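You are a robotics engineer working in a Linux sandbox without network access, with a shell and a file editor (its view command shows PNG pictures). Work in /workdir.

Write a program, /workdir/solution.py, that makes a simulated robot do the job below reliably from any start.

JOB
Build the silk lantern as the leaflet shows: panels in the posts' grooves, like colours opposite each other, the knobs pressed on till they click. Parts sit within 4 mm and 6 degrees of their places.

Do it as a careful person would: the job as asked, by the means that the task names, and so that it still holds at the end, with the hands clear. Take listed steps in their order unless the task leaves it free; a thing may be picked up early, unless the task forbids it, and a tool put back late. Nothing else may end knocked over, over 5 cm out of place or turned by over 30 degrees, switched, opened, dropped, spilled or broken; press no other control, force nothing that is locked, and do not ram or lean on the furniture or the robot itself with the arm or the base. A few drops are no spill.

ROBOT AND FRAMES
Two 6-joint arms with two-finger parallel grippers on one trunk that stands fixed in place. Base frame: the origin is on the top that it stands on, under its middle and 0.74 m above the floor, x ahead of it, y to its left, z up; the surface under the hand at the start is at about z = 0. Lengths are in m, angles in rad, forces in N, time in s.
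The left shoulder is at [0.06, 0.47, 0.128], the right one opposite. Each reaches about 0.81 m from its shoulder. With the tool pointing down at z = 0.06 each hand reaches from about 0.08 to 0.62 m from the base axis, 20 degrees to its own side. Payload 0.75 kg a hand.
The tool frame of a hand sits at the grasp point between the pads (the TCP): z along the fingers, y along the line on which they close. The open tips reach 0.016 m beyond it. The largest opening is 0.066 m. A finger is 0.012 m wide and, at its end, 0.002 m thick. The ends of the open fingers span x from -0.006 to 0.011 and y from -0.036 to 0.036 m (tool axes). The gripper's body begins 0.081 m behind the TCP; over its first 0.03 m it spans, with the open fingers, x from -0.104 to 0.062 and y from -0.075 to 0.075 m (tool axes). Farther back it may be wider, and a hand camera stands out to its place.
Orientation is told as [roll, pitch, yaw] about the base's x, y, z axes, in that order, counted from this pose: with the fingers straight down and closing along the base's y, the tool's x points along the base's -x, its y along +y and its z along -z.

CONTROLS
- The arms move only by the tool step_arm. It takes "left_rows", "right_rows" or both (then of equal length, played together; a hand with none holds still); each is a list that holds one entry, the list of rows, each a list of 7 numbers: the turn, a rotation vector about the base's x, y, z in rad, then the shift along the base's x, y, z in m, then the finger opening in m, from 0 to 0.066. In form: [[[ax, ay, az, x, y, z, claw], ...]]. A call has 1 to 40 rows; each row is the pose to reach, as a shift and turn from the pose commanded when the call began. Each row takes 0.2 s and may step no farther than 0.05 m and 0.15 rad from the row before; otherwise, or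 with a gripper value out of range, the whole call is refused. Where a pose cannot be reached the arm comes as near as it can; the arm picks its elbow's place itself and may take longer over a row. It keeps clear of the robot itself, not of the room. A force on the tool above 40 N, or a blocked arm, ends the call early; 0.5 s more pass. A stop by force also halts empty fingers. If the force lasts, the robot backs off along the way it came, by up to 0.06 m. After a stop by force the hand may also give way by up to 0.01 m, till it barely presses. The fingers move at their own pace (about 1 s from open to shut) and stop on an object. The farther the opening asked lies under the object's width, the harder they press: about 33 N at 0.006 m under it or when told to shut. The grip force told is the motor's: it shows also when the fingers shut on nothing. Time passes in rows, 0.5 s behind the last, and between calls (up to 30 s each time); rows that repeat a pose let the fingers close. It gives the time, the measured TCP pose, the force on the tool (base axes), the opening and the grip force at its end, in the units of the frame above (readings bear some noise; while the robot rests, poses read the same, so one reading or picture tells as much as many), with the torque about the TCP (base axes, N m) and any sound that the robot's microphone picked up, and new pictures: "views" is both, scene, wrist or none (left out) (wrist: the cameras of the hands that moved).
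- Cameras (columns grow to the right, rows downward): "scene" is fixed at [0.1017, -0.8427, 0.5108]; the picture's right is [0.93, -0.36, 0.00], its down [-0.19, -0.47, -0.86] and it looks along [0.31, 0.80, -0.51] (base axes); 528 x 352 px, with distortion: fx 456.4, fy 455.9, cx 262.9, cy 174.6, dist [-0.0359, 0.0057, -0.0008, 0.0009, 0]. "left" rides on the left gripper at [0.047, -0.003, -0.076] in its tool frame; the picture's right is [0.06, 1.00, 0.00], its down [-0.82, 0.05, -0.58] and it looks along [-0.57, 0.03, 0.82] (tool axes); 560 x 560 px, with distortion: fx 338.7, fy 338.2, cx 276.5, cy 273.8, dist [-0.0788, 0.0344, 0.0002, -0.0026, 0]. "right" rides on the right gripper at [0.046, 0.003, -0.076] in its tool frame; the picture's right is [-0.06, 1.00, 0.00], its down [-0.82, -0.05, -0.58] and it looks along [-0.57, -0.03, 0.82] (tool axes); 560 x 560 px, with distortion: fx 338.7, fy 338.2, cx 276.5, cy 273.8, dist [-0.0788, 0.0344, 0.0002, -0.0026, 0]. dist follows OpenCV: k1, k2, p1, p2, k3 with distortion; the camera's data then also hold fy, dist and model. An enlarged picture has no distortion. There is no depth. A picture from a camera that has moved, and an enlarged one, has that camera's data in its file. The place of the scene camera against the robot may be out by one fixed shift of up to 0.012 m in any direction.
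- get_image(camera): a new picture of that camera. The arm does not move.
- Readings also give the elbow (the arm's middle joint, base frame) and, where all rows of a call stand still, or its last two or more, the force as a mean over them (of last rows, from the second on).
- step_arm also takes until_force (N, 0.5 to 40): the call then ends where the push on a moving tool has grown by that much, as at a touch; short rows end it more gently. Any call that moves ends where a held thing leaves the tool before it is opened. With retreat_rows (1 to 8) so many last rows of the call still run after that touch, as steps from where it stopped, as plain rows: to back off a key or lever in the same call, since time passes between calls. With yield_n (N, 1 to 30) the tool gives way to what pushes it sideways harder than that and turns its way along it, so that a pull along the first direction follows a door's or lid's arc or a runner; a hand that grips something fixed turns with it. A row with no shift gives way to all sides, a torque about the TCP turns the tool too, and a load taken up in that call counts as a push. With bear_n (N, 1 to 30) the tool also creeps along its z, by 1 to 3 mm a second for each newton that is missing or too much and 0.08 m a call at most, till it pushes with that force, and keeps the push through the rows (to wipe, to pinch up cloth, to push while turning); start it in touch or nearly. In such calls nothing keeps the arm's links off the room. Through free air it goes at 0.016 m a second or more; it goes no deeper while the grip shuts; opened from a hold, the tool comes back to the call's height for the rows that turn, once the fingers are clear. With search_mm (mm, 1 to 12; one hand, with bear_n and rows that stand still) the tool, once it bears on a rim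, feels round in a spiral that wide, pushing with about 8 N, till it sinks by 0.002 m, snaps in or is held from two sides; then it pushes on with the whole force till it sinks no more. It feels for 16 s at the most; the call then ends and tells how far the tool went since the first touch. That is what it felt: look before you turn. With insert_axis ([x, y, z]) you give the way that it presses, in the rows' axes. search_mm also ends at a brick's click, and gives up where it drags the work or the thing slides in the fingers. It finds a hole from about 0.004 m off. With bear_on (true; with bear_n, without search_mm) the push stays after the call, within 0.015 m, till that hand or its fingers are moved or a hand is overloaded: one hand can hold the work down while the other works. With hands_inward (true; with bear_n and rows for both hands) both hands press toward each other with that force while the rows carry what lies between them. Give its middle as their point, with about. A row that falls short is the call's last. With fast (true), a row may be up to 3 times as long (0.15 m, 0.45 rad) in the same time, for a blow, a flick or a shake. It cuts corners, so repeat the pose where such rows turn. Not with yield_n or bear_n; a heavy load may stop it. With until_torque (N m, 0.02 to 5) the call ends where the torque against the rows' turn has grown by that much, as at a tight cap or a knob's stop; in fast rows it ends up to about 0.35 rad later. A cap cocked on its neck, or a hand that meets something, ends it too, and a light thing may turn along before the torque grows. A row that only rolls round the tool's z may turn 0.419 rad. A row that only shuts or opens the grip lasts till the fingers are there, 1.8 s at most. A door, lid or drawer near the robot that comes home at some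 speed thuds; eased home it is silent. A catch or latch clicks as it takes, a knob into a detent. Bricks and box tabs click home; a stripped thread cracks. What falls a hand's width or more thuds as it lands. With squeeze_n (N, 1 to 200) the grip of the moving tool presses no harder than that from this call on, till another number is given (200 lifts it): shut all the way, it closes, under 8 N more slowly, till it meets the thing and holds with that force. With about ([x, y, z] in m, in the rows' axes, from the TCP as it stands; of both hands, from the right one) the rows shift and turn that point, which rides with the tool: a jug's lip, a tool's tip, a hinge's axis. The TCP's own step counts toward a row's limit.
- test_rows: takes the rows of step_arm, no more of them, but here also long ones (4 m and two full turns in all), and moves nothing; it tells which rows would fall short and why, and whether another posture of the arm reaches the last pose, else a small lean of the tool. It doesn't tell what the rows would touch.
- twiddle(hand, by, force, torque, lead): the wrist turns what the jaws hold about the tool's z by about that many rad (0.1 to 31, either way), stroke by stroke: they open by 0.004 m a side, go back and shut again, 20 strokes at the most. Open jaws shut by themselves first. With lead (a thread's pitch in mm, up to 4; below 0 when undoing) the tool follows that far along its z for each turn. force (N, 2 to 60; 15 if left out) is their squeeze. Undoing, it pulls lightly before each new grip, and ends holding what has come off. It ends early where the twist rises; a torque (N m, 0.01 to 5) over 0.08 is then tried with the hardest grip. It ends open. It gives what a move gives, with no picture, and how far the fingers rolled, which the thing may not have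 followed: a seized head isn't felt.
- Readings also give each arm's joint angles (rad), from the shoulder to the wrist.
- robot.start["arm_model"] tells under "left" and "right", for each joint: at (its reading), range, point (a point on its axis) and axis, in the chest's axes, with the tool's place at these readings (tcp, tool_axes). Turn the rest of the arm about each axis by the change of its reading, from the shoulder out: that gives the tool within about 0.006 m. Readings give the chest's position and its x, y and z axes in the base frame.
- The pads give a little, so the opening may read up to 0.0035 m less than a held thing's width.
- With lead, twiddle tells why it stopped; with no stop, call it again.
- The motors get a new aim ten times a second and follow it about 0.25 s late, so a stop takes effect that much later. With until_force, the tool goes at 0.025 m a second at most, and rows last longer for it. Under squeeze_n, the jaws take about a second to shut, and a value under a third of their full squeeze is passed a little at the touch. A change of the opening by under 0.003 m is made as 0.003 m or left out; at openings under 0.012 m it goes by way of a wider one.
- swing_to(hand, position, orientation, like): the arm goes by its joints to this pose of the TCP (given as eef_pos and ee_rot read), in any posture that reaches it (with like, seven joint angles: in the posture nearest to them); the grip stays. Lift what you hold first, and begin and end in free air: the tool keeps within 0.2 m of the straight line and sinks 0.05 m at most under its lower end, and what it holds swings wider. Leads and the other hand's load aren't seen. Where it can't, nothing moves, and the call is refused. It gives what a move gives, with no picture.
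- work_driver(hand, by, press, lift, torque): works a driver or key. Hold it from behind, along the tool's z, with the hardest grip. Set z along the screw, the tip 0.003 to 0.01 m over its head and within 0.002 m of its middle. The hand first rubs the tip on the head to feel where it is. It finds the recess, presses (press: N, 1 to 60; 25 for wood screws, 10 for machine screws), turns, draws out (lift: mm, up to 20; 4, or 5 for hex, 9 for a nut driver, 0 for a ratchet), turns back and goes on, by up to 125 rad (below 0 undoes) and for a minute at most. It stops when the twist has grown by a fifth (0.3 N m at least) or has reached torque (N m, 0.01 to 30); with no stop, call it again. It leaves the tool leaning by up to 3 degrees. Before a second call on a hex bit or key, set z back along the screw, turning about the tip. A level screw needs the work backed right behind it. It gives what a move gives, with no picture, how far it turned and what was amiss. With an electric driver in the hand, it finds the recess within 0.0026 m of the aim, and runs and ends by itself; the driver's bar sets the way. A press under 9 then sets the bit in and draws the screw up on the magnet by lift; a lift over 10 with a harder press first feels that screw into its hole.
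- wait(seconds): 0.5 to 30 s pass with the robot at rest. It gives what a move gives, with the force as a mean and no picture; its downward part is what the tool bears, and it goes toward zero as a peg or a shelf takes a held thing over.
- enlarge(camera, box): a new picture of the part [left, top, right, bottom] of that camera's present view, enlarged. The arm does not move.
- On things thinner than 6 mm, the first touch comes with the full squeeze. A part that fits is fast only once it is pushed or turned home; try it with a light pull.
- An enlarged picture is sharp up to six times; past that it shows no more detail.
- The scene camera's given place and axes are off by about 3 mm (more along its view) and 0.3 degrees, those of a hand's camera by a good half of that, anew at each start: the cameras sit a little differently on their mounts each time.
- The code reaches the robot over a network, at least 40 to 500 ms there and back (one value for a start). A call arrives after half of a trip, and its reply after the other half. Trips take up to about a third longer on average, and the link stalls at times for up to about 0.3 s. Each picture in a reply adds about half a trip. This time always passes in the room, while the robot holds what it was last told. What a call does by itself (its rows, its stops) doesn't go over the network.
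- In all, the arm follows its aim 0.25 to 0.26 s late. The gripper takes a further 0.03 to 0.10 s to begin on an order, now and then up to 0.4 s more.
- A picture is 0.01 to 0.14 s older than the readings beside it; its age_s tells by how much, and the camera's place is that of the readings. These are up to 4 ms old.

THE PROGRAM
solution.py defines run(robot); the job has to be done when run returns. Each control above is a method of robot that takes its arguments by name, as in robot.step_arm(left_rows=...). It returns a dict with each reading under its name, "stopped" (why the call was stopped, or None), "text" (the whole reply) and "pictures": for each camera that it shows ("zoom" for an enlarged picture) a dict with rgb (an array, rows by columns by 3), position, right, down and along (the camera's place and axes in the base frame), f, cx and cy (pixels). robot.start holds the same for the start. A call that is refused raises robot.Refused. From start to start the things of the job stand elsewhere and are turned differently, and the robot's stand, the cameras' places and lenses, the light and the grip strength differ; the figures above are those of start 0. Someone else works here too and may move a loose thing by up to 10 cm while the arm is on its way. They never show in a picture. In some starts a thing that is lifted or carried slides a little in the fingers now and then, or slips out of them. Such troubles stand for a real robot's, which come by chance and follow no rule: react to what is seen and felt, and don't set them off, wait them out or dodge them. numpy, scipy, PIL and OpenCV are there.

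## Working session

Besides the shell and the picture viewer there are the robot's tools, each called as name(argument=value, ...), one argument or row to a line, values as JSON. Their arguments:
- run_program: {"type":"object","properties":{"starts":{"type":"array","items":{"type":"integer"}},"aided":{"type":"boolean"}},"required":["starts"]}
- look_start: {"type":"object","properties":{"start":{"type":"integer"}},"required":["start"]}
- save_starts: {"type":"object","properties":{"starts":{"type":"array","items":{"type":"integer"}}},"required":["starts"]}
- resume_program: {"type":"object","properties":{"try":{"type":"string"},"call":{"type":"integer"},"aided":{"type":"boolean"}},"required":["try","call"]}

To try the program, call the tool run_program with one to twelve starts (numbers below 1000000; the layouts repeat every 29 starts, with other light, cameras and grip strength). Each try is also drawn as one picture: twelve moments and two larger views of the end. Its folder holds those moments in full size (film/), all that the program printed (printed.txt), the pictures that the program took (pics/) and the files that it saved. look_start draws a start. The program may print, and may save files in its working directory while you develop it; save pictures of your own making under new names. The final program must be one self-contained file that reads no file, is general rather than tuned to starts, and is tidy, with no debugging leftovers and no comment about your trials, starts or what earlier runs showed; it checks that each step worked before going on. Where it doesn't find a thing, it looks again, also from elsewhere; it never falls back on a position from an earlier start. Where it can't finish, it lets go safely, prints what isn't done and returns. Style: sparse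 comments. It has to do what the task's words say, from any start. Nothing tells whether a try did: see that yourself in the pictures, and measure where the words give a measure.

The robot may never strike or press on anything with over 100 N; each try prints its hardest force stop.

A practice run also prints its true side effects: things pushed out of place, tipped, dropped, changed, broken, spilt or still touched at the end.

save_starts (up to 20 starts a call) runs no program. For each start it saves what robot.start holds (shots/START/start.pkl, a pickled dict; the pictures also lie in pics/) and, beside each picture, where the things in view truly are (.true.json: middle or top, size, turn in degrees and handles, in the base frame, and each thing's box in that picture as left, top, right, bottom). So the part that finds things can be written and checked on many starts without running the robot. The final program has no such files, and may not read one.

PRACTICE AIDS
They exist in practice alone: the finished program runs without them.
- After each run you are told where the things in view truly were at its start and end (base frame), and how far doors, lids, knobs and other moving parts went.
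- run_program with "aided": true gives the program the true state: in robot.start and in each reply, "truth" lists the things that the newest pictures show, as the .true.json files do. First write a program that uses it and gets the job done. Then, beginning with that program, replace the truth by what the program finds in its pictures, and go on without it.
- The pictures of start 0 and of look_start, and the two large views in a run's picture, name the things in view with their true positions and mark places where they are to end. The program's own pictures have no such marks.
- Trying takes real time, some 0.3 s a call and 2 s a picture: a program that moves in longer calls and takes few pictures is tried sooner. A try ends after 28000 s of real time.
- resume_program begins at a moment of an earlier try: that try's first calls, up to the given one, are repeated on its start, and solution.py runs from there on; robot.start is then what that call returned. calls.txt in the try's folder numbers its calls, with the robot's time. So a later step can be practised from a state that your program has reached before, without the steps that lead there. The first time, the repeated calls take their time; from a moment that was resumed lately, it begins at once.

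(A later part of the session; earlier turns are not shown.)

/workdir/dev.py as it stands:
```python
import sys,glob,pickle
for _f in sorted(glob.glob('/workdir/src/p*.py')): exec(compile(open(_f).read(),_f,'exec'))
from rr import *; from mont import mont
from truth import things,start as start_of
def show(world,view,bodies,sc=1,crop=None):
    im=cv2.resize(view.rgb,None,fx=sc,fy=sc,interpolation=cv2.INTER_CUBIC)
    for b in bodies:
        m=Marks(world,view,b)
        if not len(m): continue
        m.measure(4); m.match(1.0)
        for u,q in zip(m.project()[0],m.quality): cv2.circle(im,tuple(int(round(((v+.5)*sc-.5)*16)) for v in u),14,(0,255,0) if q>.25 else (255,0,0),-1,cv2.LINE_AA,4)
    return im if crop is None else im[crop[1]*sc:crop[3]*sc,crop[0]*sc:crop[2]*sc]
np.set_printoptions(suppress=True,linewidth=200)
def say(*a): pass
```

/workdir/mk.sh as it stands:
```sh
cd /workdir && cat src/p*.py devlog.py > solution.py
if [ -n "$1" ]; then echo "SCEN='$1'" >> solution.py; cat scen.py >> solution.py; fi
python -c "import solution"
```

```bash
cd /workdir && sed -n 1,270p src/p6_job.py
```

```text
# ---------------------------------------------------------------- the job

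SEATED = {'candle': spread((0.2, 0.2, 1), (0.4, 0.4, 1)), 'post': spread((0.2, 0.2, 0.8), (0.25, 0.25, 0.2)),
          'panel': spread((0.3, 0.1, 0.3), (0.6, 0.5, 0.3)), 'frame': spread((0.2, 0.2, 0.5), (0.7, 0.7, 0.4)),
          'knob': spread((1, 1, 1), (0.6, 0.6, 0.5))}
SLID = spread((0.1, 2.5, 0.1), (1.5, 0.05, 2))
BLURRED = spread((0.3, 0.5, 0.3), (0.1, 0.1, 0.3))
SIDEWAYS = np.array([1, 0, 1, 0, 1, 0])
AWKWARD = 1.5


class Builder(Scene):

    def __init__(self, robot):
        super().__init__(robot)
        self.seats, self.homes, self.lost, self.setbacks = [], {}, [], 0

    def built(self):
        return [self.base] + [seat.part for seat in self.seats if seat.part]

    # ------------------------------------------------------------ taking and setting down

    def holder(self, part):
        return next((arm for arm in (self.right, self.left) if arm.held is part), None)

    def take(self, arm, part, G):
        """Closes the hand on a part, by the grasp G."""
        kind, pinch, resting = KINDS[part.name], is_pinch(part, G), not self.holder(part)
        reach = Reach(arm, upright=resting)
        above = reach.away(part.pose() @ G)
        if resting:
            self.homes[part] = [(part.parent, part.T)]
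        arm.claw = kind.open
        height = next((h for h in (0.06, 0.045) if reach.strain(part.pose() @ G, h) < 2
                       and reach.free(part.pose() @ G, h, kind.open, part)), kind.lift)
        arm.travel(arm.tool.joints_for(shifted(part.pose() @ G, above * height)))
        for height in (0.022, 0.0):
            before = part.pose()
            self.world.doubt(part, spread((0.5, 0, 0), 0) * (part.name == 'panel'))
            score = self.track([arm.look()], [part], [ON_TABLE * k for k in (0.3, 1, 2.5)], part.level(above))
            if score is not None and score < 1.2 or norm((part.pose() - before)[:3, 3]) > 0.02:
                raise Astray(part)
            arm.straight(shifted(part.pose() @ G, above * (height + 3 * MM)), 0.008)
        miss = arm.settle(part.pose() @ G, np.zeros((1, 3)), 0.9 * MM, 3, above)
        if pinch:
            arm.straight(shifted(part.pose() @ G, -Z * 3 * MM), 0.002, learn=0)
        arm.grip(0.0, kind.squeeze)
        say('grip', part.name, arm.opening / MM, miss / MM, (inv(G) @ inv(part.pose()) @ arm.pose())[:3, 3] / MM)
        if abs(arm.opening - (9 * MM if pinch else kind.width) + MM) > 3.2 * MM or arm.opening < 1.5 * MM:
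            arm.grip(kind.open)
            raise Astray(part, 'was missed')
        self.hold(arm, part, G)

    def hold(self, arm, part, G):
        """Takes a part to be where the closed pads put it."""
        seen, meant = inv(arm.pose()) @ part.pose(), inv(G)
        slide = (seen @ G)[:3, 3] * (1, 0, 1)
        tip = turn_of(seen @ G)[1]
        self.world.place(part, arm.tool, pose(slide, rot_y(tip)) @ meant, np.zeros(6))
        loose = 1.5 if part.name in ('knob', 'candle') or is_pinch(part, G) else 0.3
        self.world.doubt(part, spread((loose, 1, 0.3), (0.8, 0.3, 0.8)), G)
        arm.held = part
        self.G = G  # dev

    def pick(self, arm, part, G):
        kind, in_lantern = KINDS[part.name], part.parent is self.base
        self.take(arm, part, G)
        arm.rise(max(kind.lift, (kind.entry + 0.03 - part.pose()[2, 3]) * in_lantern), 0.006)

    def let_go(self, arm, by=0.012):
        part, arm.held = arm.held, None
        self.world.place(part, None, part.pose(), spread(1, 1.5))
        arm.grip(min(WIDE, KINDS[part.name].width + by))

    def set_down(self, arm, T):
        part = arm.held
        arm.travel(arm.tool.joints_for(shifted(T @ inv(part.T), Z * 0.04)))
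        self.track([arm.look()], [part], [SLID * k for k in (0.6, 1.5, 4)], arm.pads(), 1.65)
        arm.straight(shifted(T @ inv(part.T), Z * 6 * MM), 0.008)
        arm.straight(shifted(T @ inv(part.T), -Z * MM), 0.002, learn=0, rest=1)
        self.let_go(arm)
        self.world.place(part, None, T, ON_TABLE)
        arm.rise(0.05, 0.008)

    @contextlib.contextmanager
    def foresight(self):
        """Gives the right hand's reach as it will be once the lantern stands."""
        self.world.keep_out['lantern'] = plain_shape((-70, -70, 0), (70, 70, 185), BLACK), self.base.pose()
        try:
            yield Reach(self.right, self.all('post') + self.all('panel'))
        finally:
            del self.world.keep_out['lantern']

    def bare_spots(self, part, lying=False):
        """Places on the table from which the right hand takes a part with ease; a lying one points to its shoulder."""
        disc = cv2.circle(np.zeros((29, 29), np.float32), (14, 14), 14, 1, -1)
        places = Plan(self.views, (0.08, -0.54), (0.48, 0.14)).search([(TABLE, 0.0, disc / disc.sum())], count=70, apart=0.035)
        places = [T for score, T in places if score > 0.6]
        if lying:
            places = [T @ pose(R=rot_z(np.arctan2(y, x) + swing)) @ LYING[part.name] for T in places for swing in (0, -0.6, 0.6)
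                      for x, y, _ in [self.right.chain.shoulder - T[:3, 3]]]
        places = np.array(places).reshape(-1, 4, 4)
        others = [(body.shape, body.pose()) for body in self.world.bodies() if body.shape.stuff[0] != BLACK and body is not part]
        with self.foresight() as reach:
            return [Spot(T, 4 if lying and part.name == 'post' else 12) for T in places[gaps(part.shape, places, others) > 0.03]
                    if reach.can_take(part, T, 8 if lying else 0.2)]

    def set_aside(self, part, lying=False):
        """Stands or lays a part on a bare spot, with either hand. False if neither can."""
        spots = self.bare_spots(part, lying)
        for arm in (self.right, self.left):
            if self.holder(part) not in (arm, None):
                continue
            if arm is self.left:
                self.park(self.right)
            plan = best_plan(arm, part, spots, ways=cross_grasps(part.name) if lying else None)
            if plan:
                G, spot, turn = plan
                say('note', 'aside', lying, part.name, arm.side, spot.T[:2, 3], G[:3, 2])
                if not arm.held:
                    self.pick(arm, part, G)
                self.set_down(arm, spot.T @ turn)
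                self.park(self.left)
                return True
        return False

    def stand_up(self, part):
        """Stands a part on a bare spot. If it lies awkwardly, it is first laid elsewhere."""
        return self.set_aside(part) or part.name in LYING and self.set_aside(part, lying=True) and self.set_aside(part)

    # ------------------------------------------------------------ seating

    def steady(self):
        """A post that nothing touches stands upright in its socket."""
        for seat in self.seats:
            if seat.name == 'post' and seat.part:
                off = inv(seat.T) @ seat.part.T
                top = apply(off, Z * POST_WOOD) * (1, 1, 0)
                foot = np.clip(top, -0.6 * MM, 0.6 * MM)
                R = rot_of(np.cross(Z, np.clip(top - foot, -3 * MM, 3 * MM)) * 0.4 / POST_WOOD) @ rot_z(np.clip(yaw_of(off), -0.05, 0.05))
                self.world.place(seat.part, self.base, seat.T @ pose(foot, R), SEATED['post'])

    def landmarks(self, but=()):
        return [part for part in self.built() if part.name not in ('panel', 'knob') and part not in but]

    def follow_lantern(self, view, but=()):
        """Measures the lantern in a view. Gives the parts that served as landmarks."""
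        self.steady()
        fixed = self.landmarks(but)
        score = self.track([view], fixed, [NUDGED * k for k in (1, 5, 16)], good=1.4, by_colour=False)
        if score is not None and score < 1.05:
            raise Astray(self.base)
        return fixed

    def inspect(self):
        """Measures the lantern from above."""
        arm, top = self.right, apply(self.base.pose(), Z * POST_TOP)
        view = self.peek(arm, top, 0.27, within=25 * DEG, ignore=self.built()) or self.peek(arm, top, 0.25, ignore=self.built())
        if view:
            fixed = self.follow_lantern(view)
            fit(self.world, [zoom for zoom in [arm.zoom(apply(self.base.pose(), square(0.07, POST_TOP)))] if zoom], fixed)
        say('inspect', [np.r_[apply(inv(s.T) @ s.part.T, Z * POST_WOOD)[:2] / MM, yaw_of(inv(s.T) @ s.part.T) / DEG] for s in self.seats[1:5] if s.name == 'post' and s.part])

    def gauge(self, arm, earlier=None):
        """Finds how a panel sits between the pads, from its top corners or, given a list of earlier views, also its foot.

        Gives the enlarged views and how far the corners were off.
        """
        part, world, whole = arm.held, self.world, earlier is not None
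        near = np.sign(apply(inv(part.T), arm.camera.T[:3, 3])[0])
        corners = (np.array([(-48, 0, 114), (48, 0, 114), (48, 0, 0)]) * (near, 1, 1) * MM)[:2 + whole]
        zooms = [arm.zoom(apply(part.pose(), corners[:1]), 140), arm.zoom(apply(part.pose(), corners[1:]), 150 + 70 * whole)]
        if not all(zooms):
            raise Trouble('the panel has swung out of view')
        for _ in range(1 + 2 * whole):
            T = inv(arm.camera.T) @ part.T
            ends = [bar_end([pair[k > 0] for pair in [zooms, *(earlier or ())]], T, corner, k != 1, 0.7 * (not whole))
                    for k, corner in enumerate(corners)]
            ways, misses, scores = map(np.array, zip(*ends))
            say('  gauge', misses / MM, scores)
            off = np.abs(misses).max() if scores.min() > 1.05 else np.inf
            if whole or 0.6 * MM < off < np.inf:
                world.doubt(part, SLID * (1, 1, 1, 1, 0, 1), arm.pads())
                A = adjoint(inv(T)) @ world.relative(part, arm.camera)
                world.update(np.c_[np.cross(corners, ways), ways] @ A, misses, np.where(scores > 1.05, 0.1, 10) * MM)
            if whole:
                world.doubt(part, BLURRED * SIDEWAYS, arm.pads())
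                fit(world, zooms, [part])
            if off < 0.4 * MM:
                break
        return zooms, off

    def sight(self, arm, seat, close=True, touching=False):
        """Measures the held part and its seat. Gives how far a panel's corners were off."""
        part, kind, world = arm.held, KINDS[seat.name], self.world
        view = arm.look()
        fixed = self.follow_lantern(view, seat.supports() if touching else ())
        zooms, off = [], 0
        if seat.name != 'panel':
            score = self.track([view], [part], [SLID * k for k in (0.6, 1.5, 4)], arm.pads(), 1.65)
            if score is not None and score < 1.1:
                raise Trouble('cannot tell how the %s sits in the hand' % part.name)
        elif part.pose()[2, 3] > POST_TOP - 0.012:
            zooms, off = self.gauge(arm)
        if close:
            marks = Marks(world, view, part).points
            zooms += [arm.zoom(apply(part.pose(), points)) for points in kind.sights
                      if (norm(marks - points.mean(0)) < np.ptp(points[:, 0])).any()]
            world.doubt(part, BLURRED * (SIDEWAYS if seat.name == 'panel' else 1), arm.pads())
            world.doubt(self.base, NUDGED)
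            fine = fit(world, [zoom for zoom in zooms if zoom], fixed + [part])
            say('  zoom', [(b.name, *f) for b, f in fine.items() if f[1]])
        say('sight', turn_of(part.T @ self.G) / DEG, (part.T @ self.G)[:3, 3] / MM)
        return off

    def seat_it(self, arm, seat, turn):
        part, kind = arm.held, KINDS[seat.name]

        def aim(depth, offset=np.eye(4)):
            return shifted(seat.pose(depth) @ offset @ turn @ inv(part.T), Z * (seat.depth() - depth))

        def sunk():
            return seat.depth() - apply(inv(seat.pose()) @ part.pose(), kind.feet)[:, 2].max()

        def state():
            return apply(inv(seat.pose() @ turn) @ part.pose(), kind.feet[:2]) / MM - (kind.feet[:2] + Z * seat.depth()) / MM

        def backdrops():
            """Shifts toward the lantern's middle at which a panel's foot stands out, best against the table."""
            outside = [y for y in (-0.042, -0.048, -0.054) for T in [aim(-HOVER - 4 * MM, pose(Y * y))]
                       if arm.strain(T) < 1.5 and arm.clearance([arm.tool.joints_for(T)])[0] > 0.012]
            return outside + [0.019, 0.025, 0.031]

        def line_up(attempt):
            if seat.name == 'panel':
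                earlier = []
                for k, inward in enumerate(backdrops() + backdrops()[:2]):
                    arm.straight(aim(-HOVER - (12, 3)[k % 2] * MM, pose(Y * inward)))
                    zooms, off = self.gauge(arm, earlier)
                    if earlier and off < 0.4 * MM:
                        break
                    earlier = [zooms]
                else:
                    raise Trouble('cannot tell how the panel sits in the hand')
                arm.straight(aim(-HOVER), 0.006)
                self.sight(arm, seat, False)
                arm.settle(aim(-0.026), apply(part.T, kind.feet), MM, 4)
            for height in (9 * MM, 4 * MM):
                arm.straight(aim(-height), 0.004)
                if MM < self.sight(arm, seat) < np.inf or sunk() < -height - 4 * MM:
                    return False
            x, y, yaw = RNG.normal(size=3) * np.clip(attempt - 1, 0, 3) * (0.17 * MM, 0.17 * MM, 0.15 * DEG)
            miss = arm.settle(aim(-1.8 * MM, pose((x, y, 0), rot_z(yaw))), apply(part.T, kind.feet), kind.within)
            say('settled', seat.name, attempt, miss / MM, state())
            return True

        def lower(depth, first):
            arm.straight(shifted(arm.pose(), Z * (sunk() - depth)) if first else aim(depth), 0.0015 if depth < 0.015 else 0.004, learn=0)
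            felt = sunk()
            self.sight(arm, seat, False, touching=True)
            say('  stage', depth / MM, felt / MM, sunk() / MM, state())
            if depth > 0.1:
                return sunk() > depth - 0.025
            return sunk() > 0.95 * depth - 2 * MM and (depth > 0.015 or felt - sunk() < 1.5 * MM)

        height = 0.04 if arm.strain(aim(-0.04)) < 1.5 else HOVER
        arm.travel(arm.tool.joints_for(aim(-height, pose(Y * backdrops()[0] * (seat.name == 'panel')))))
        for attempt in range(6):
```

```bash
cd /workdir && sed -n 271,530p src/p6_job.py
```

```text
            self.sight(arm, seat, False)
            if line_up(attempt) and all(lower(depth, depth == kind.stages[0]) for depth in kind.stages):
                break
            arm.rise(sunk() + (HOVER if seat.name == 'panel' else 0.012), 0.004)
        else:
            raise Trouble('the %s does not go in' % seat.name)

    def press(self, arm):
        """Pushes straight down, harder step by step, until something clicks. Gives whether it did."""
        start = T = arm.pose()
        for _ in range(18):
            T = shifted(T, (start - arm.pose())[:3, 3] * (0.6, 0.6, 0) - Z * 2 * MM)
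            if 'snap' in arm.sounds or not arm.follow([arm.tool.joints_for(T)], step=0.003, learn=0, rest=1):
                break
            say('press', (arm.pose() - start)[:3, 3] / MM, arm.reply['right_ft_force'])
        arm.follow([arm.q], learn=0)
        return 'snap' in arm.sounds

    def tamp(self, arm, knob):
        """Presses on a knob with the shut fingertips. Gives whether it clicked."""
        top, reach = apply(knob.pose(), Z * 0.025), Reach(arm)
        ways = [(cost + reach.strain(T, 0.03), T) for G, cost in grasps('knob')
                for T in [pose(top - G[:3, :3] @ (2.5 * MM, 0, 16 * MM), G[:3, :3])]]
        cost, T = min(ways, key=lambda way: way[0])
        arm.claw = 0.0
        arm.travel(arm.tool.joints_for(shifted(T, Z * 0.03)))
        arm.settle(shifted(T, Z * 3 * MM), np.zeros((1, 3)), MM, 3)
        arm.straight(T, 0.002)
        clicked = self.press(arm)
        arm.rise(0.04, 0.008)
        return clicked

    def leave(self, arm, seat, turn):
        """Lets go of a seated part and checks that it stays."""
        part = arm.held
        self.let_go(arm)
        self.world.place(part, self.base, inv(self.base.pose()) @ seat.pose() @ turn, SEATED[seat.name])
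        self.homes[part] = [(self.base, part.T)]
        seat.part = part
        arm.rise(0.05, 0.008)
        view = arm.look()
        self.follow_lantern(view)
        score = self.track([view], [part], [np.zeros(6)])
        say('seated', seat.name, score, turn_of(inv(seat.T @ turn) @ part.T) / DEG, (inv(seat.T @ turn) @ part.T)[:3, 3] / MM)
        if score is not None and score < 1.3 or not seat.holds(part):
            seat.part = None
            raise Astray(part)

    # ------------------------------------------------------------ fetching

    def hand_over(self, giver, taker, part, wanted):
        """One hand holds a panel out, and the other takes it by one of the wanted grasps. Gives that one, or None."""
        self.park(taker)
        meet = meeting(giver, taker, part, wanted)
        if not meet:
            return None
        own, q, G = meet
        say('pass', giver.side, giver.tool.pose_at(q)[:3, 3], own[:3, 2], own[:3, 3], tilt_of(giver.tool.pose_at(q) @ inv(own)) / DEG)
        if not giver.held:
            self.pick(giver, part, own)
        giver.travel(q)
        self.world.doubt(part, SLID * 2, giver.pads())
        self.take(taker, part, G)
        giver.held = None
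        giver.grip(KINDS['panel'].open)
        giver.straight(giver.pose() @ pose(-Z * 0.06))
        self.park(giver)
        return G

    def pick_for(self, part, seats, limit=np.inf):
        """Picks a resting part up with the right hand, if it can then be seated. Gives (grasp, seat, turn), or None."""
        plan = None if self.holder(part) else best_plan(self.right, part, seats, limit)
        if plan:
            self.pick(self.right, part, plan[0])
        return plan

    def fetch_panel(self, part, seats):
        """Gets a panel's top into the right hand, passing it from hand to hand where needed."""
        left, right = self.left, self.right
        plan = self.pick_for(part, seats, AWKWARD)
        if plan:
            return plan
        options = list(plans(right, part, seats))
        tops, sides = [G for G, *_ in options], [G for G, _ in side_grasps() if abs(G[0, 2]) > 0.8]
        for _ in range(4):
            if not right.held:
                taken = self.hand_over(left, right, part, tops)
                plan = next((option for option in options if option[0] is taken), None) or self.pick_for(part, seats)
                if plan:
                    break
            useful = [side for top in tops for side in sides if apart(left, side, top)]
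            if (left.held or self.hand_over(right, left, part, useful[:8]) is None) \
                    and (right.held or self.hand_over(left, right, part, sides) is None):
                break
        return plan

    def fetch(self, part, seats):
        """Gets a part into the right hand. Gives (grasp, seat, turn)."""
        if part.name == 'panel':
            plan = self.fetch_panel(part, seats)
        else:
            if (self.holder(part) or part.name != 'frame' and tilt_of(part.pose()) > 10 * DEG) and not self.stand_up(part):
                raise Trouble('cannot stand the %s up' % part.name)
            if part.shape is self.shapes['plain post']:
                turn, = self.find_grooves(part, [pose()])
                self.world.place(part, None, part.pose() @ turn, ON_TABLE)
                part.shape = self.shapes['post']
            plan = self.pick_for(part, seats, AWKWARD)
            if not plan:
                self.set_aside(part)
                plan = self.pick_for(part, seats)
        if not plan:
            raise Trouble('cannot get the ' + part.name)
        return plan

    # ------------------------------------------------------------ the steps

    def make_room(self):
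        """Draws the base nearer if a side is out of reach, and moves what the lantern would put out of reach."""
        for _ in range(2):
            if hardest_panel(self.right, self.seats, np.zeros(3)) > 0.7:
                self.draw_base()
        for part in self.all('knob') + self.all('frame'):
            with self.foresight() as reach:
                easy = reach.can_take(part, part.pose(), AWKWARD)
            if not easy:
                self.set_aside(part)

    def draw_base(self):
        """Pulls the base along by the shut fingertips in its hollow."""
        arm, base = self.right, self.base
        others = [(body.shape, body.pose()) for body in self.world.bodies() if body.shape.stuff[0] != BLACK and body is not base]
        toward = unit((arm.chain.shoulder - base.pose()[:3, 3]) * (1, 1, 0))
        shifts = [rot_z(angle * DEG) @ toward * far * MM for angle in range(-60, 61, 15) for far in (15, 25, 35, 45)]
        shifts = [(min(hardest_panel(arm, self.seats, shift), 9) + 10 * norm(shift) - shift @ toward, shift) for shift in shifts
                  if gaps(base.shape, np.array([shifted(base.pose(), shift * t) for t in (0.5, 1)]), others).min() > 0.01]
        if not shifts:
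            return
        shift = min(shifts, key=lambda pair: pair[0])[1]
        say('note', 'draw', shift * 1000)
        heading = np.arctan2(-shift[1], -shift[0])
        arm.claw = 0.0
        arm.travel(arm.tool.joints_for(pose(apply(base.pose(), Z * 0.09), rot_z(heading) @ TOOL_DOWN)))
        self.follow_lantern(arm.look())
        T = pose(apply(base.pose(), Z * (BASE_TOP + 4 * MM)), rot_z(heading) @ TOOL_DOWN)
        arm.straight(T, 0.008)
        arm.straight(shifted(T, shift + unit(shift) * 0.012), 0.004, learn=0)
        arm.straight(shifted(T, shift), 0.004, learn=0)
        arm.rise(0.07)
        self.world.place(base, None, shifted(base.pose(), shift), ON_TABLE * 1.5)
        self.follow_lantern(arm.look())

    def open_seats(self, part):
        seats = [seat for seat in self.seats if seat.name == part.name and not seat.part]
        if part.name != 'panel':
            return seats
        return [seat for seat in seats if seat.opposite.part and seat.opposite.part.shape is part.shape] \
            or [seat for seat in seats if not seat.opposite.part]

    def well_held(self, part):
        """Whether a part could be seated as it sits in the hand."""
        if part.name != 'panel':
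            return part.shape is not self.shapes['plain post']
        return any(norm(off[:3, 3]) < 0.02 and norm(turn_of(off)) < 0.3 for G, _ in grasps('panel') for off in [part.T @ G])

    def install(self, name, count):
        """Sees to it that this many parts of a kind are in their seats."""
        arm = self.right
        if sum(part.name == name for part in self.built()) >= count:
            return
        loose = [part for part in self.all(name) if part not in self.built()]
        loose.sort(key=lambda part: (part.parent is not None, norm(part.pose()[:3, 3] - arm.chain.shoulder)))
        part = arm.held or self.left.held or loose[self.setbacks // 3 % len(loose)]
        plan = None
        if arm.held and self.setbacks % 2 and self.well_held(part):
            plan = best_plan(arm, part, self.open_seats(part))
        elif name in ('panel', 'frame') and not self.holder(part):
            self.inspect()
        say('plan', name)
        _, seat, turn = plan or self.fetch(part, self.open_seats(part))
        self.homes[part][1:] = [(self.base, seat.T @ turn)]
        arm.sounds = ''
        self.seat_it(arm, seat, turn)
        clicked = name != 'knob' or self.press(arm)
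        self.leave(arm, seat, turn)
        if not (clicked or self.tamp(arm, part)):
            print('No click was heard from a knob.')

    def recover(self):
        """Gets the hands clear, and finds what was lost."""
        for arm in (self.right, self.left):
            arm.note(self.robot.wait(seconds=0.5))
            arm.check_grip()
            if arm is self.right or not arm.held:
                deep = KINDS[arm.held.name].entry + HOVER - arm.held.pose()[2, 3] if arm.held else 0
                if arm.pose()[2, 3] < 0.27 or deep > 0:
                    arm.rise(max(0.05, deep), 0.008)
        while self.lost:
            thing = self.lost[0]
            if not self.holder(thing):
                self.seek(thing, self.homes.get(thing, [(thing.parent, thing.T)]))
                for seat in self.open_seats(thing):
                    if seat.holds(thing):
                        seat.part = thing
                        if thing.name == 'knob':
                            self.right.sounds = ''
                            self.tamp(self.right, thing)
            self.lost.pop(0)

    def persist(self, step, *arguments):
        """Tries a step until it works."""
        for count in range(8):
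            self.setbacks = count
            try:
                if count:
                    self.recover()
                return step(*arguments)
            except Defeat:
                raise
            except (Trouble, self.robot.Refused) as trouble:
                print('Setback:', trouble)
                say('note', trouble)
                if isinstance(trouble, Astray) and trouble.thing not in self.lost:
                    self.lost.append(trouble.thing)
        raise Trouble('gave up after too many setbacks')

    def build(self):
        self.survey()
        self.seats = lantern_seats(self.base)
        self.persist(self.make_room)
        for name, total in (('candle', 1), ('post', 4), ('panel', 4), ('frame', 1), ('knob', 4)):
            for count in range(1, total + 1):
                self.persist(self.install, name, count)

    def stand_clear(self):
        """Sets down whatever is still held, and parks the arms."""
        for arm in (self.right, self.left):
            with contextlib.suppress(Trouble, self.robot.Refused):
                if arm.held:
                    self.recover()
                    plan = best_plan(arm, arm.held, self.bare_spots(arm.held))
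                    if plan:
                        self.set_down(arm, plan[1].T @ plan[2])
                self.park(arm)


def run(robot):
    builder = Builder(robot)
    try:
        builder.build()
    except Trouble as trouble:
        undone = [seat.name for seat in builder.seats if not seat.part] or ['all']
        print('Stopped: %s. Not in place: %s.' % (trouble, ', '.join(undone)))
    builder.stand_clear()
```

```bash
cd /workdir && ./mk.sh && cp -r src src_v4 && free -m && du -sh runs && df -h /workdir | tail -1; cat sm.py sl.sh
```

```text
               total        used        free      shared  buff/cache   available
Mem:            3984         389        3527          13         299        3595
Swap:              0           0           0
5.4G	runs
/dev/vda        252G  8.7G   73G  11% /
# compact summary of runs: sm.py prefix...
import sys,glob,re
for pre in sys.argv[1:]:
  for d in sorted(glob.glob('runs/%s*'%pre)):
    try: L=open(d+'/say.txt').read().split('\n')
    except Exception: print(d,'no log'); continue
    out=[]; 
    for l in L:
        w=l.split()
        if len(w)<3: continue
        if w[2]=='plan': out.append(w[3][:2])
        elif w[2]=='pass': out[-1]+='H'
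        elif w[2]=='settled': out[-1]+='.'
        elif w[2]=='!!' and 'snap' not in l: out.append('<%s %s>'%(w[0],' '.join(x for x in w[4:] if x!='None')[:32]))
        elif w[2]=='REFUSED': out.append('<%s refused>'%w[0])
        elif w[2]=='note': out.append('<%s %s>'%(w[0],' '.join(w[3:])[:50]))
        elif w[2]=='cpu': out.append('%s/%s'%(w[0],w[1]))
    print(d[5:],' '.join(out))
# usage: sl.sh dir from to [exclude] : say lines between two calls
awk -v a=$2 -v b=$3 '$1>=a && $1<=b' runs/$1/say.txt | grep -v -E "${4:-track base|zoom}" | cut -d' ' -f1,3- | sed 's/\.\([0-9]\)[0-9]/.\1/g; s/-0\.0/0/g; s/0\.0/0/g; s/  */ /g; s/[][]//g' | cut -c1-120
```

run_program(
  starts=[61,62,64,65,66,70],
)

```text
start 61: the program ran to its end; ended at 1224 s after 701 calls; force stops 0; side effects: none; picture: runs/029_start61/film.png
truly, at the start (base frame, m): lantern base middle [0.465, -0.208, 0.015], turned -91.0 degrees; battery candle middle [0.638, -0.463, 0.033], turned -34.0 degrees; grooved post middle [0.38, -0.361, 0.088], turned -89.0 degrees; grooved post middle [0.381, -0.421, 0.088], turned 1.0 degrees; grooved post middle [0.441, -0.419, 0.088], turned -89.0 degrees; grooved post middle [0.44, -0.359, 0.088], turned -179.0 degrees; pink silk panel middle [0.453, 0.162, 0.065], turned 5.0 degrees; teal silk panel middle [0.456, 0.121, 0.065], turned 5.0 degrees; pink silk panel middle [0.464, 0.025, 0.065], turned 5.0 degrees; teal silk panel middle [0.46, 0.075, 0.065], turned 5.0 degrees; lantern frame middle [0.2, 0.116, 0.006], turned -136.0 degrees; brass knob middle [0.402, -0.072, 0.013], turned 49.0 degrees; brass knob middle [0.275, -0.353, 0.013], turned -94.0 degrees; brass knob middle [0.497, -0.35, 0.013], turned -42.0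 degrees; brass knob middle [0.582, -0.47, 0.013], turned -66.0 degrees; post holder middle [0.41, -0.39, 0.014], turned -89.0 degrees
truly, at the end (base frame, m): lantern base middle [0.43, -0.221, 0.015], turned -91.0 degrees; battery candle middle [0.43, -0.221, 0.041], turned 104.0 degrees; grooved post middle [0.376, -0.166, 0.088], turned -91.0 degrees; grooved post middle [0.375, -0.275, 0.088], turned -1.0 degrees; grooved post middle [0.483, -0.276, 0.088], turned 89.0 degrees; grooved post middle [0.484, -0.167, 0.088], turned 179.0 degrees; pink silk panel middle [0.431, -0.167, 0.087], turned 179.0 degrees; teal silk panel middle [0.484, -0.222, 0.087], turned -91.0 degrees; pink silk panel middle [0.43, -0.276, 0.087], turned 179.0 degrees; teal silk panel middle [0.376, -0.221, 0.087], turned -91.0 degrees; lantern frame middle [0.43, -0.221, 0.151], turned 180.0 degrees; brass knob middle [0.485, -0.167, 0.17], turned -159.0 degrees; brass knob middle [0.375, -0.275, 0.17], turned -73.0 degrees; brass knob middle [0.376, -0.166, 0.17], turned 35.0 degrees; brass knob middle [0.483, -0.276, 0.17], turned 66.0 degrees; leaf collar middle [0.26, 0.435, 0.011], turned -60.0 degrees

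start 62: the program ran to its end; ended at 1390 s after 623 calls; force stops 0; side effects: none; picture: runs/029_start62/film.png
truly, at the start (base frame, m): lantern base middle [0.256, -0.16, 0.015], turned 5.0 degrees; battery candle middle [0.427, -0.473, 0.033], turned 119.0 degrees; grooved post middle [0.432, -0.335, 0.088], turned -97.0 degrees; grooved post middle [0.424, -0.395, 0.088], turned -7.0 degrees; grooved post middle [0.483, -0.403, 0.088], turned -97.0 degrees; grooved post middle [0.491, -0.343, 0.088], turned 173.0 degrees; pink silk panel middle [0.482, 0.132, 0.065], turned 4.0 degrees; teal silk panel middle [0.485, 0.091, 0.065], turned 4.0 degrees; pink silk panel middle [0.492, -0.005, 0.065], turned 4.0 degrees; teal silk panel middle [0.488, 0.045, 0.065], turned 4.0 degrees; lantern frame middle [0.33, 0.08, 0.006], turned 4.0 degrees; brass knob middle [0.369, -0.098, 0.013], turned 74.0 degrees; brass knob middle [0.417, -0.235, 0.013], turned -32.0 degrees; brass knob middle [0.281, -0.371, 0.013], turned -86.0 degrees; stepped block middle [0.365, 0.55, 0.027], turned -90.0 degrees; small orange petal cup middle [0.48, 0.65, 0.014], turned -90.0 degrees
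truly, at the end (base frame, m): lantern base middle [0.256, -0.16, 0.015], turned 5.0 degrees; battery candle middle [0.256, -0.159, 0.041], turned -82.0 degrees; grooved post middle [0.207, -0.218, 0.088], turned 4.0 degrees; grooved post middle [0.314, -0.209, 0.088], turned 95.0 degrees; grooved post middle [0.198, -0.11, 0.088], turned -85.0 degrees; grooved post middle [0.305, -0.102, 0.088], turned -175.0 degrees; pink silk panel middle [0.265, 0.016, 0.013], turned -158.0 degrees; teal silk panel middle [0.252, -0.106, 0.087], turned -175.0 degrees; pink silk panel middle [0.203, -0.164, 0.087], turned -85.0 degrees; teal silk panel middle [0.26, -0.214, 0.087], turned -175.0 degrees; lantern frame middle [0.333, 0.075, 0.006], turned 5.0 degrees; brass knob middle [0.111, -0.159, 0.013], turned -144.0 degrees; brass knob middle [0.369, -0.098, 0.013], turned 74.0 degrees; brass knob middle [0.417, -0.235, 0.013], turned -32.0 degrees; brass knob middle [0.281, -0.371, 0.013], turned -86.0 degrees; leaf collar middle [0.26, 0.435, 0.011], turned -60.0 degrees
Setback: the panel slipped out of the hand
Setback: the panel was missed
Setback: the panel was missed
Setback: the panel was missed
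Setback: the panel was missed
Setback: the panel was missed
Setback: the panel was missed
Setback: the panel was missed
Stopped: gave up after too many setbacks. Not in place: panel, frame, knob, knob, knob, knob.

start 64: the program ran to its end; ended at 1356 s after 640 calls; force stops 0; side effects: none; picture: runs/029_start64/film.png
truly, at the start (base frame, m): lantern base middle [0.273, -0.135, 0.015], turned 92.0 degrees; battery candle middle [0.284, -0.498, 0.033], turned -82.0 degrees; grooved post middle [0.388, -0.396, 0.088], turned -120.0 degrees; grooved post middle [0.357, -0.448, 0.088], turned -30.0 degrees; grooved post middle [0.409, -0.478, 0.088], turned -120.0 degrees; grooved post middle [0.439, -0.426, 0.088], turned 150.0 degrees; pink silk panel middle [0.438, 0.064, 0.065], turned 18.0 degrees; teal silk panel middle [0.451, 0.025, 0.065], turned 18.0 degrees; pink silk panel middle [0.481, -0.067, 0.065], turned 18.0 degrees; teal silk panel middle [0.465, -0.019, 0.065], turned 18.0 degrees; lantern frame middle [0.258, 0.098, 0.006], turned 76.0 degrees; brass knob middle [0.345, -0.248, 0.013], turned -33.0 degrees; brass knob middle [0.297, -0.358, 0.013], turned 83.0 degrees; brass knob middle [0.552, -0.462, 0.013], turned -126.0 degrees; brass knob middle [0.459, -0.338, 0.013], turned 101.0 degrees; poppy stem middle [0.5, 0.357, 0.075], turned -90.0 degrees
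truly, at the end (base frame, m): lantern base middle [0.273, -0.135, 0.015], turned 91.0 degrees; grooved post middle [0.218, -0.082, 0.088], turned -88.0 degrees; grooved post middle [0.329, -0.187, 0.088], turned 92.0 degrees; grooved post middle [0.221, -0.19, 0.088], turned 2.0 degrees; grooved post middle [0.326, -0.079, 0.088], turned -179.0 degrees; pink silk panel middle [0.328, -0.133, 0.087], turned -88.0 degrees; teal silk panel middle [0.272, -0.08, 0.087], turned 2.0 degrees; teal silk panel middle [0.275, -0.188, 0.087], turned 1.0 degrees; lantern frame middle [0.274, -0.135, 0.151], turned -179.0 degrees; brass knob middle [0.329, -0.187, 0.17], turned 118.0 degrees; brass knob middle [0.221, -0.19, 0.17], turned 115.0 degrees; brass knob middle [0.326, -0.079, 0.17], turned -62.0 degrees; brass knob middle [0.218, -0.082, 0.17], turned 163.0 degrees; stepped block middle [0.365, 0.55, 0.027], turned -90.0 degrees; post holder middle [0.398, -0.437, 0.014], turned -120.0 degrees; poppy stem middle [0.5, 0.357, 0.075], turned -90.0 degrees

start 65: the program ran to its end; ended at 1289 s after 665 calls; force stops 0; side effects: none; picture: runs/029_start65/film.png
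truly, at the start (base frame, m): lantern base middle [0.249, -0.291, 0.015], turned 82.0 degrees; battery candle middle [0.391, -0.129, 0.033], turned 103.0 degrees; grooved post middle [0.444, -0.38, 0.088], turned -91.0 degrees; grooved post middle [0.443, -0.44, 0.088], turned -1.0 degrees; grooved post middle [0.503, -0.441, 0.088], turned -91.0 degrees; grooved post middle [0.504, -0.381, 0.088], turned 179.0 degrees; pink silk panel middle [0.482, 0.071, 0.065], turned -5.0 degrees; teal silk panel middle [0.478, 0.03, 0.065], turned -5.0 degrees; pink silk panel middle [0.47, -0.066, 0.065], turned -5.0 degrees; teal silk panel middle [0.474, -0.016, 0.065], turned -5.0 degrees; lantern frame middle [0.155, -0.06, 0.006], turned -122.0 degrees; brass knob middle [0.448, -0.303, 0.013], turned -1.0 degrees; brass knob middle [0.403, -0.288, 0.013], turned -35.0 degrees; poppy stem middle [0.5, 0.357, 0.075], turned -90.0 degrees; stepped block middle [0.365, 0.55, 0.027], turned -90.0 degrees; small yellow petal cup middle [0.48, 0.45, 0.014], turned -65.0 degrees
truly, at the end (base frame, m): lantern base middle [0.249, -0.291, 0.015], turned 82.0 degrees; grooved post middle [0.189, -0.336, 0.088], turned -8.0 degrees; grooved post middle [0.295, -0.352, 0.088], turned 82.0 degrees; grooved post middle [0.204, -0.23, 0.088], turned -98.0 degrees; grooved post middle [0.311, -0.245, 0.088], turned 172.0 degrees; pink silk panel middle [0.303, -0.298, 0.087], turned -98.0 degrees; teal silk panel middle [0.257, -0.237, 0.087], turned 172.0 degrees; pink silk panel middle [0.196, -0.283, 0.087], turned 82.0 degrees; teal silk panel middle [0.242, -0.345, 0.087], turned 172.0 degrees; lantern frame middle [0.25, -0.291, 0.151], turned -98.0 degrees; brass knob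 middle [0.204, -0.23, 0.17], turned -16.0 degrees; brass knob middle [0.189, -0.336, 0.17], turned -30.0 degrees; brass knob middle [0.295, -0.352, 0.17], turned -9.0 degrees; brass knob middle [0.31, -0.245, 0.17], turned 1.0 degrees; leaf collar middle [0.26, 0.435, 0.011], turned -60.0 degrees; leaf collar middle [0.255, 0.55, 0.011], turned -108.0 degrees

start 66: the program ran to its end; ended at 1185 s after 654 calls; force stops 0; side effects: none; picture: runs/029_start66/film.png
truly, at the start (base frame, m): lantern base middle [0.23, -0.304, 0.015], turned -111.0 degrees; battery candle middle [0.355, -0.447, 0.033], turned 81.0 degrees; grooved post middle [0.436, -0.405, 0.088], turned -74.0 degrees; grooved post middle [0.452, -0.463, 0.088], turned 16.0 degrees; grooved post middle [0.51, -0.447, 0.088], turned -74.0 degrees; grooved post middle [0.494, -0.389, 0.088], turned -164.0 degrees; pink silk panel middle [0.434, 0.019, 0.065], turned -9.0 degrees; teal silk panel middle [0.427, -0.021, 0.065], turned -9.0 degrees; pink silk panel middle [0.412, -0.117, 0.065], turned -9.0 degrees; teal silk panel middle [0.42, -0.067, 0.065], turned -9.0 degrees; lantern frame middle [0.172, -0.032, 0.006], turned 136.0 degrees; brass knob middle [0.289, -0.475, 0.013], turned -85.0 degrees; brass knob middle [0.415, -0.326, 0.013], turned -168.0 degrees; brass knob middle [0.313, -0.55, 0.013], turned -47.0 degrees; brass knob middle [0.502, -0.224, 0.013], turned 85.0 degrees; panel holder middle [0.423, -0.046, 0.014], turned -99.0 degrees
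truly, at the end (base frame, m): lantern base middle [0.23, -0.304, 0.015], turned -111.0 degrees; battery candle middle [0.231, -0.304, 0.041], turned -90.0 degrees; grooved post middle [0.161, -0.335, 0.088], turned -21.0 degrees; grooved post middle [0.261, -0.374, 0.088], turned 69.0 degrees; grooved post middle [0.3, -0.274, 0.088], turned 159.0 degrees; grooved post middle [0.2, -0.234, 0.088], turned -111.0 degrees; pink silk panel middle [0.281, -0.324, 0.087], turned -111.0 degrees; teal silk panel middle [0.211, -0.355, 0.087], turned 159.0 degrees; pink silk panel middle [0.18, -0.284, 0.087], turned 69.0 degrees; teal silk panel middle [0.25, -0.254, 0.087], turned -21.0 degrees; lantern frame middle [0.231, -0.304, 0.151], turned 159.0 degrees; brass knob middle [0.3, -0.274, 0.17], turned -64.0 degrees; brass knob middle [0.261, -0.374, 0.17], turned -157.0 degrees; brass knob middle [0.2, -0.234, 0.17], turned 22.0 degrees; brass knob middle [0.161, -0.335, 0.17], turned 102.0 degrees; seed head middle [0.307, 0.318, 0.016], turned 90.0 degrees
Setback: the frame is not in its place
Setback: the frame slipped out of the hand

start 70: the program ran to its end; ended at 1068 s after 538 calls; force stops 0; side effects: none; picture: runs/029_start70/film.png
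truly, at the start (base frame, m): lantern base middle [0.21, -0.138, 0.015], turned -73.0 degrees; battery candle middle [0.508, -0.202, 0.033], turned -128.0 degrees; grooved post middle [0.409, -0.408, 0.088], turned -63.0 degrees; grooved post middle [0.437, -0.461, 0.088], turned 27.0 degrees; grooved post middle [0.49, -0.434, 0.088], turned -63.0 degrees; grooved post middle [0.462, -0.38, 0.088], turned -153.0 degrees; pink silk panel middle [0.491, 0.131, 0.065], turned -7.0 degrees; teal silk panel middle [0.486, 0.09, 0.065], turned -7.0 degrees; pink silk panel middle [0.475, -0.006, 0.065], turned -7.0 degrees; teal silk panel middle [0.481, 0.044, 0.065], turned -7.0 degrees; lantern frame middle [0.262, 0.129, 0.006], turned -13.0 degrees; brass knob middle [0.285, -0.286, 0.013], turned -57.0 degrees; brass knob middle [0.255, -0.53, 0.013], turned 41.0 degrees; brass knob middle [0.154, -0.358, 0.013], turned -48.0 degrees; brass knob middle [0.386, -0.035, 0.013], turned 101.0 degrees; poppy stem middle [0.5, 0.357, 0.075], turned -90.0 degrees
truly, at the end (base frame, m): lantern base middle [0.21, -0.138, 0.015], turned -73.0 degrees; battery candle middle [0.21, -0.137, 0.041], turned -97.0 degrees; grooved post middle [0.173, -0.205, 0.088], turned 17.0 degrees; grooved post middle [0.277, -0.174, 0.088], turned 107.0 degrees; grooved post middle [0.246, -0.07, 0.088], turned -163.0 degrees; grooved post middle [0.142, -0.102, 0.088], turned -73.0 degrees; pink silk panel middle [0.308, -0.215, 0.048], turned -12.0 degrees; teal silk panel middle [0.195, -0.085, 0.087], turned -163.0 degrees; pink silk panel middle [0.157, -0.154, 0.087], turned -73.0 degrees; teal silk panel middle [0.224, -0.189, 0.087], turned -163.0 degrees; lantern frame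 middle [0.262, 0.129, 0.006], turned -13.0 degrees; brass knob middle [0.285, -0.286, 0.013], turned -57.0 degrees; brass knob middle [0.255, -0.53, 0.013], turned 41.0 degrees; brass knob middle [0.154, -0.358, 0.013], turned -48.0 degrees; brass knob middle [0.386, -0.035, 0.013], turned 101.0 degrees; leaf collar middle [0.26, 0.435, 0.011], turned -60.0 degrees
Setback: the panel slipped out of the hand
Setback: cannot get the panel
Setback: cannot get the panel
Setback: cannot get the panel
Setback: cannot get the panel
Setback: cannot get the panel
Setback: cannot get the panel
Setback: cannot get the panel
Stopped: gave up after too many setbacks. Not in place: panel, frame, knob, knob, knob, knob.
```

```bash
cd /workdir && python sm.py 029 && grep -n "slipped" runs/029_start62/say.txt runs/029_start70/say.txt runs/029_start66/say.txt
```

```text
029_start61 <34 draw [-42.48 -14.85 0.00]> ca. po. po.. po.. po. paH. paH. paH. paH. fr. kn. kn.. kn. kn.. 701/t1224
029_start62 ca. po. po. po. po. paH. paH. paH. paH <415 stopped in row 8 (left hand): th> <416 the panel slipped out of the hand> <426 found panel 1.36 [256.22 10.48 15.62] 89.86> <430 found panel 1.37 [258.77 11.67 16.38] 89.42> paH <444 the panel was missed> <454 found panel 1.51 [258.36 11.08 17.97] 89.69> <460 found panel 1.50 [258.72 11.53 16.72] 89.77> paH <476 the panel was missed> <487 found panel 1.44 [259.35 11.65 18.39] 89.50> <491 found panel 1.43 [259.08 11.36 16.95] 89.88> paH <505 the panel was missed> <515 found panel 1.45 [260.44 13.03 18.18] 87.80> <520 found panel 1.36 [260.85 12.63 17.57] 87.25> paH <534 the panel was missed> <545 found panel 1.44 [266.26 11.21 19.92] 88.20> <549 found panel 1.46 [263.53 10.94 17.84] 87.23> paH <563 the panel was missed> <574 found panel 1.37 [264.58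 11.53 18.58] 87.33> <578 found panel 1.39 [266.41 11.58 18.11] 86.59> paH <593 the panel was missed> <604 found panel 1.55 [267.77 11.90 20.51] 87.47> <608 found panel 1.44 [268.00 11.72 19.02] 86.79> paH <622 the panel was missed> 623/t1390
029_start64 ca. po. po. po. po. pa. pa. paHH. paH. fr. kn. kn. kn. kn. 640/t1355
029_start65 ca. po.. po. po. po.. pa. paH. paH. paH. fr. kn. kn. kn. kn. 665/t1288
029_start66 ca. po. po. po. po. pa. pa. paH. paH. fr <465 the frame is not in its place> <476 found frame 1.56 [136.86 -69.45 6.01] 0.00> <480 found frame 1.40 [136.56 -69.17 6.02] 0.00> fr <491 stopped in row 6 (right hand): t> <492 the frame slipped out of the hand> <503 found frame 1.50 [136.99 -69.27 5.98] 0.11> <507 found frame 1.31 [136.72 -69.54 6.36] 0.17> fr. kn. kn. kn. kn. 654/t1185
029_start70 ca. po. po. po. po. paH.. paH. paH. paH <482 stopped in row 7 (right hand): t> <483 the panel slipped out of the hand> <493 found panel 1.05 [316.99 -213.32 67.95] 13.11> <497 found panel 1.51 [314.52 -212.82 48.55] 88.12> pa <502 cannot get the panel> pa <508 cannot get the panel> pa <514 cannot get the panel> pa <520 cannot get the panel> pa <526 cannot get the panel> pa <532 cannot get the panel> pa <538 cannot get the panel> 538/t1068
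runs/029_start62/say.txt:337:416 t808 note the panel slipped out of the hand
runs/029_start70/say.txt:363:483 t892 note the panel slipped out of the hand
runs/029_start66/say.txt:393:492 t874 note the frame slipped out of the hand
```

```bash
cd /workdir && ./sl.sh 029_start62 405 446; echo; ./sl.sh 029_start70 470 485; echo; ./sl.sh 029_start66 484 492; cat rp.py | head -40; grep -E "^ *(41[3-6])\b" runs/029_start62/calls.txt | cut -c1-300
```

```text
407 track panel 0.8 157 0.8 4616
409 track panel 0.8 141 0.9 5087
412 grip panel 3.4 0.4 -1.5 0.2 0.4
415 !! step_arm stopped in row 8 (left hand): the held thing left the tool; the commanded pose is now the measured one N
416 note the panel slipped out of the hand
426 track panel 0.4 0.5 0.2 217 260 175 0.8 0.7 0.6 9556 9173 5716
426 guess panel 0.1 0.8 0.6 261.9 11.2 2.5 90
426 track panel 0.9 0.7 0.4 390 279 217 0.9 0.8 0.8 13270 9750 7812
426 guess panel 0 1.5 0.5 262.5 13.1 14.7 90.1
426 track panel 0.7 0.7 0.6 210 81 69 0.9 0.7 0.7 3254 3050 2239
426 guess panel 0 1.4 0.5 263.7 20.9 7.7 94.2
426 track panel 0.8 0.7 0.4 389 293 217 0.9 0.8 0.8 13287 10235 7472
426 guess panel 0 1.4 0.5 255.1 7.4 27.6 90.1
426 note found panel 1.3 256.2 10.4 15.6 89.8
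430 track panel 0.4 0.2 0.3 0.5 347 273 232 276 0.8 0.6 0.7 0.7 16669 13287 9334 8938
430 guess panel 0.1 0.8 0.6 270 9.6 2.5 90
430 track panel 0.7 0.5 0.9 0.7 399 344 374 306 0.9 0.8 0.9 0.9 22103 18781 13306 10149
430 guess panel 0 1.4 0.6 258.4 11.7 13.8 88.6
430 track panel 0.7 0.5 0.9 0.8 403 343 373 306 0.9 0.8 0.9 0.9 22731 18207 13302 10600
430 guess panel 0 1.5 0.6 262.0 14.4 17.8 90.5
430 track panel 0.3 0.1 0.3 0.3 288 219 231 194 0.7 0.6 0.7 0.8 16931 15843 9759 7543
430 guess panel 0 0.5 0.5 268.4 13.9 3.3 89.3
430 note found panel 1.3 258.7 11.6 16.3 89.4
434 inspect -0.1 -1.2 -0.2 -1.0 -0.1 0.6 0 0.5 -0.2 0.4 -0.2 0.4
434 plan panel
435 pass left 0.3 0 0.1 0 1.0 0 0 0 0 0
437 track panel 0.7 547 0.9 39014
439 track panel 0.7 555 0.9 48934
443 grip panel 0 0.5 -0.5 -1.0 2.0
444 note the panel was missed

473 track panel 0.9 147 0.8 2719
475 track panel 0.9 177 0.7 4902
478 grip panel 3.5 0.6 0.4 -0.1 0.9
482 !! step_arm stopped in row 7 (right hand): the held thing left the tool; the commanded pose is now the measured one 
483 note the panel slipped out of the hand

485 track frame 0.8 335 0.9 49588
487 track frame 0.8 357 0.9 63747
490 grip frame 27.2 0.8 0.7 -1.1 0.7
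491 !! step_arm stopped in row 6 (right hand): the held thing left the tool; the commanded pose is now the measured one 
492 note the frame slipped out of the hand
exec(open('dev.py').read())
import traceback
class End(Exception): pass
class Replay:
    class Refused(Exception): pass
    def __init__(s,d,stop=10**9):
        s.L=load(d); s.i=0; s.stop=stop; s.start=s.L[0][2]
    def __getattr__(s,n):
        def g(**kw):
            if n=='test_rows': raise End('test_rows')
            s.i+=1
            if s.i>=len(s.L) or s.i>s.stop: raise End('end of log %d'%s.i)
            m,k,r=s.L[s.i]
            if m!=n: raise End('mismatch at %d: %s vs %s'%(s.i,n,m))
            if 'refused' in r: raise s.Refused(r['refused'])
            return dict(r,pictures={c:dec(p) for c,p in r.get('pictures',{}).items()})
        return g
def play(d,stop=10**9):
    global RNG
    RNG=np.random.default_rng(0)
    r=Replay(d,stop); b=Builder(r)
    try: b.build()
    except End as e: print(e)
    except Trouble as e: print('Trouble',e, r.i); b.tb=e.__traceback__
    return b
413 793.9 s step_arm
414 803.3 s step_arm
415 805.3 s step_arm
416 807.6 s wait
```

```bash
cd /workdir && cat > slips.py <<'E'
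# lists every slip-out in all logs, with the call's rows
import sys,glob,pickle,re,numpy as np
def load(d):
    out=[]
    with open(d+'/log.pkl','rb') as f:
        while True:
            try: x=pickle.load(f)
            except Exception: break
            if isinstance(x,list): out+=x
            else: out.append(x)
    return out
for d in sorted(sum((glob.glob('runs/%s*'%a) for a in sys.argv[1:]),[])):
    try: L=load(d)
    except Exception: continue
    for i,(n,kw,r) in enumerate(L):
        s=r.get('stopped')
        if s and 'force' not in s[:60]:
            side='left' if 'left_rows' in kw else 'right'
            rows=np.array(kw.get(side+'_rows',[[[0]*7]])[0])
            print(d[5:],i,'t%.0f'%r['clock'],s[:110],len(rows),np.round(rows[-1],3),'open %.1f'%(L[i-1][2].get(side+'_opening',0)*1000),L[i-1][2].get(side+'_grip_force'))
E
python slips.py 02
```

```text
025_start6 175 t361 stopped in row 1 (right hand): the held thing left the tool; the commanded pose is now the measured one 16 [-0.006  0.03   0.562 -0.12   0.347  0.019  0.   ] open 19.6 0.9
026_start3 420 t757 stopped in row 22 (left hand): the held thing left the tool; the commanded pose is now the measured one 22 [-1.153  0.304 -0.571 -0.022 -0.059  0.008  0.   ] open 3.5 24.7
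029_start62 415 t805 stopped in row 8 (left hand): the held thing left the tool; the commanded pose is now the measured one 26 [ 0.307  1.246  1.322 -0.08  -0.046 -0.027  0.   ] open 3.4 33.2
029_start66 491 t872 stopped in row 6 (right hand): the held thing left the tool; the commanded pose is now the measured one 6 [ 0.031 -0.009  0.003  0.001  0.005  0.046  0.   ] open 27.2 33.0
029_start70 482 t890 stopped in row 7 (right hand): the held thing left the tool; the commanded pose is now the measured one 11 [ 0.011 -0.023  0.727 -0.035 -0.034  0.12   0.   ] open 3.5 27.9
```

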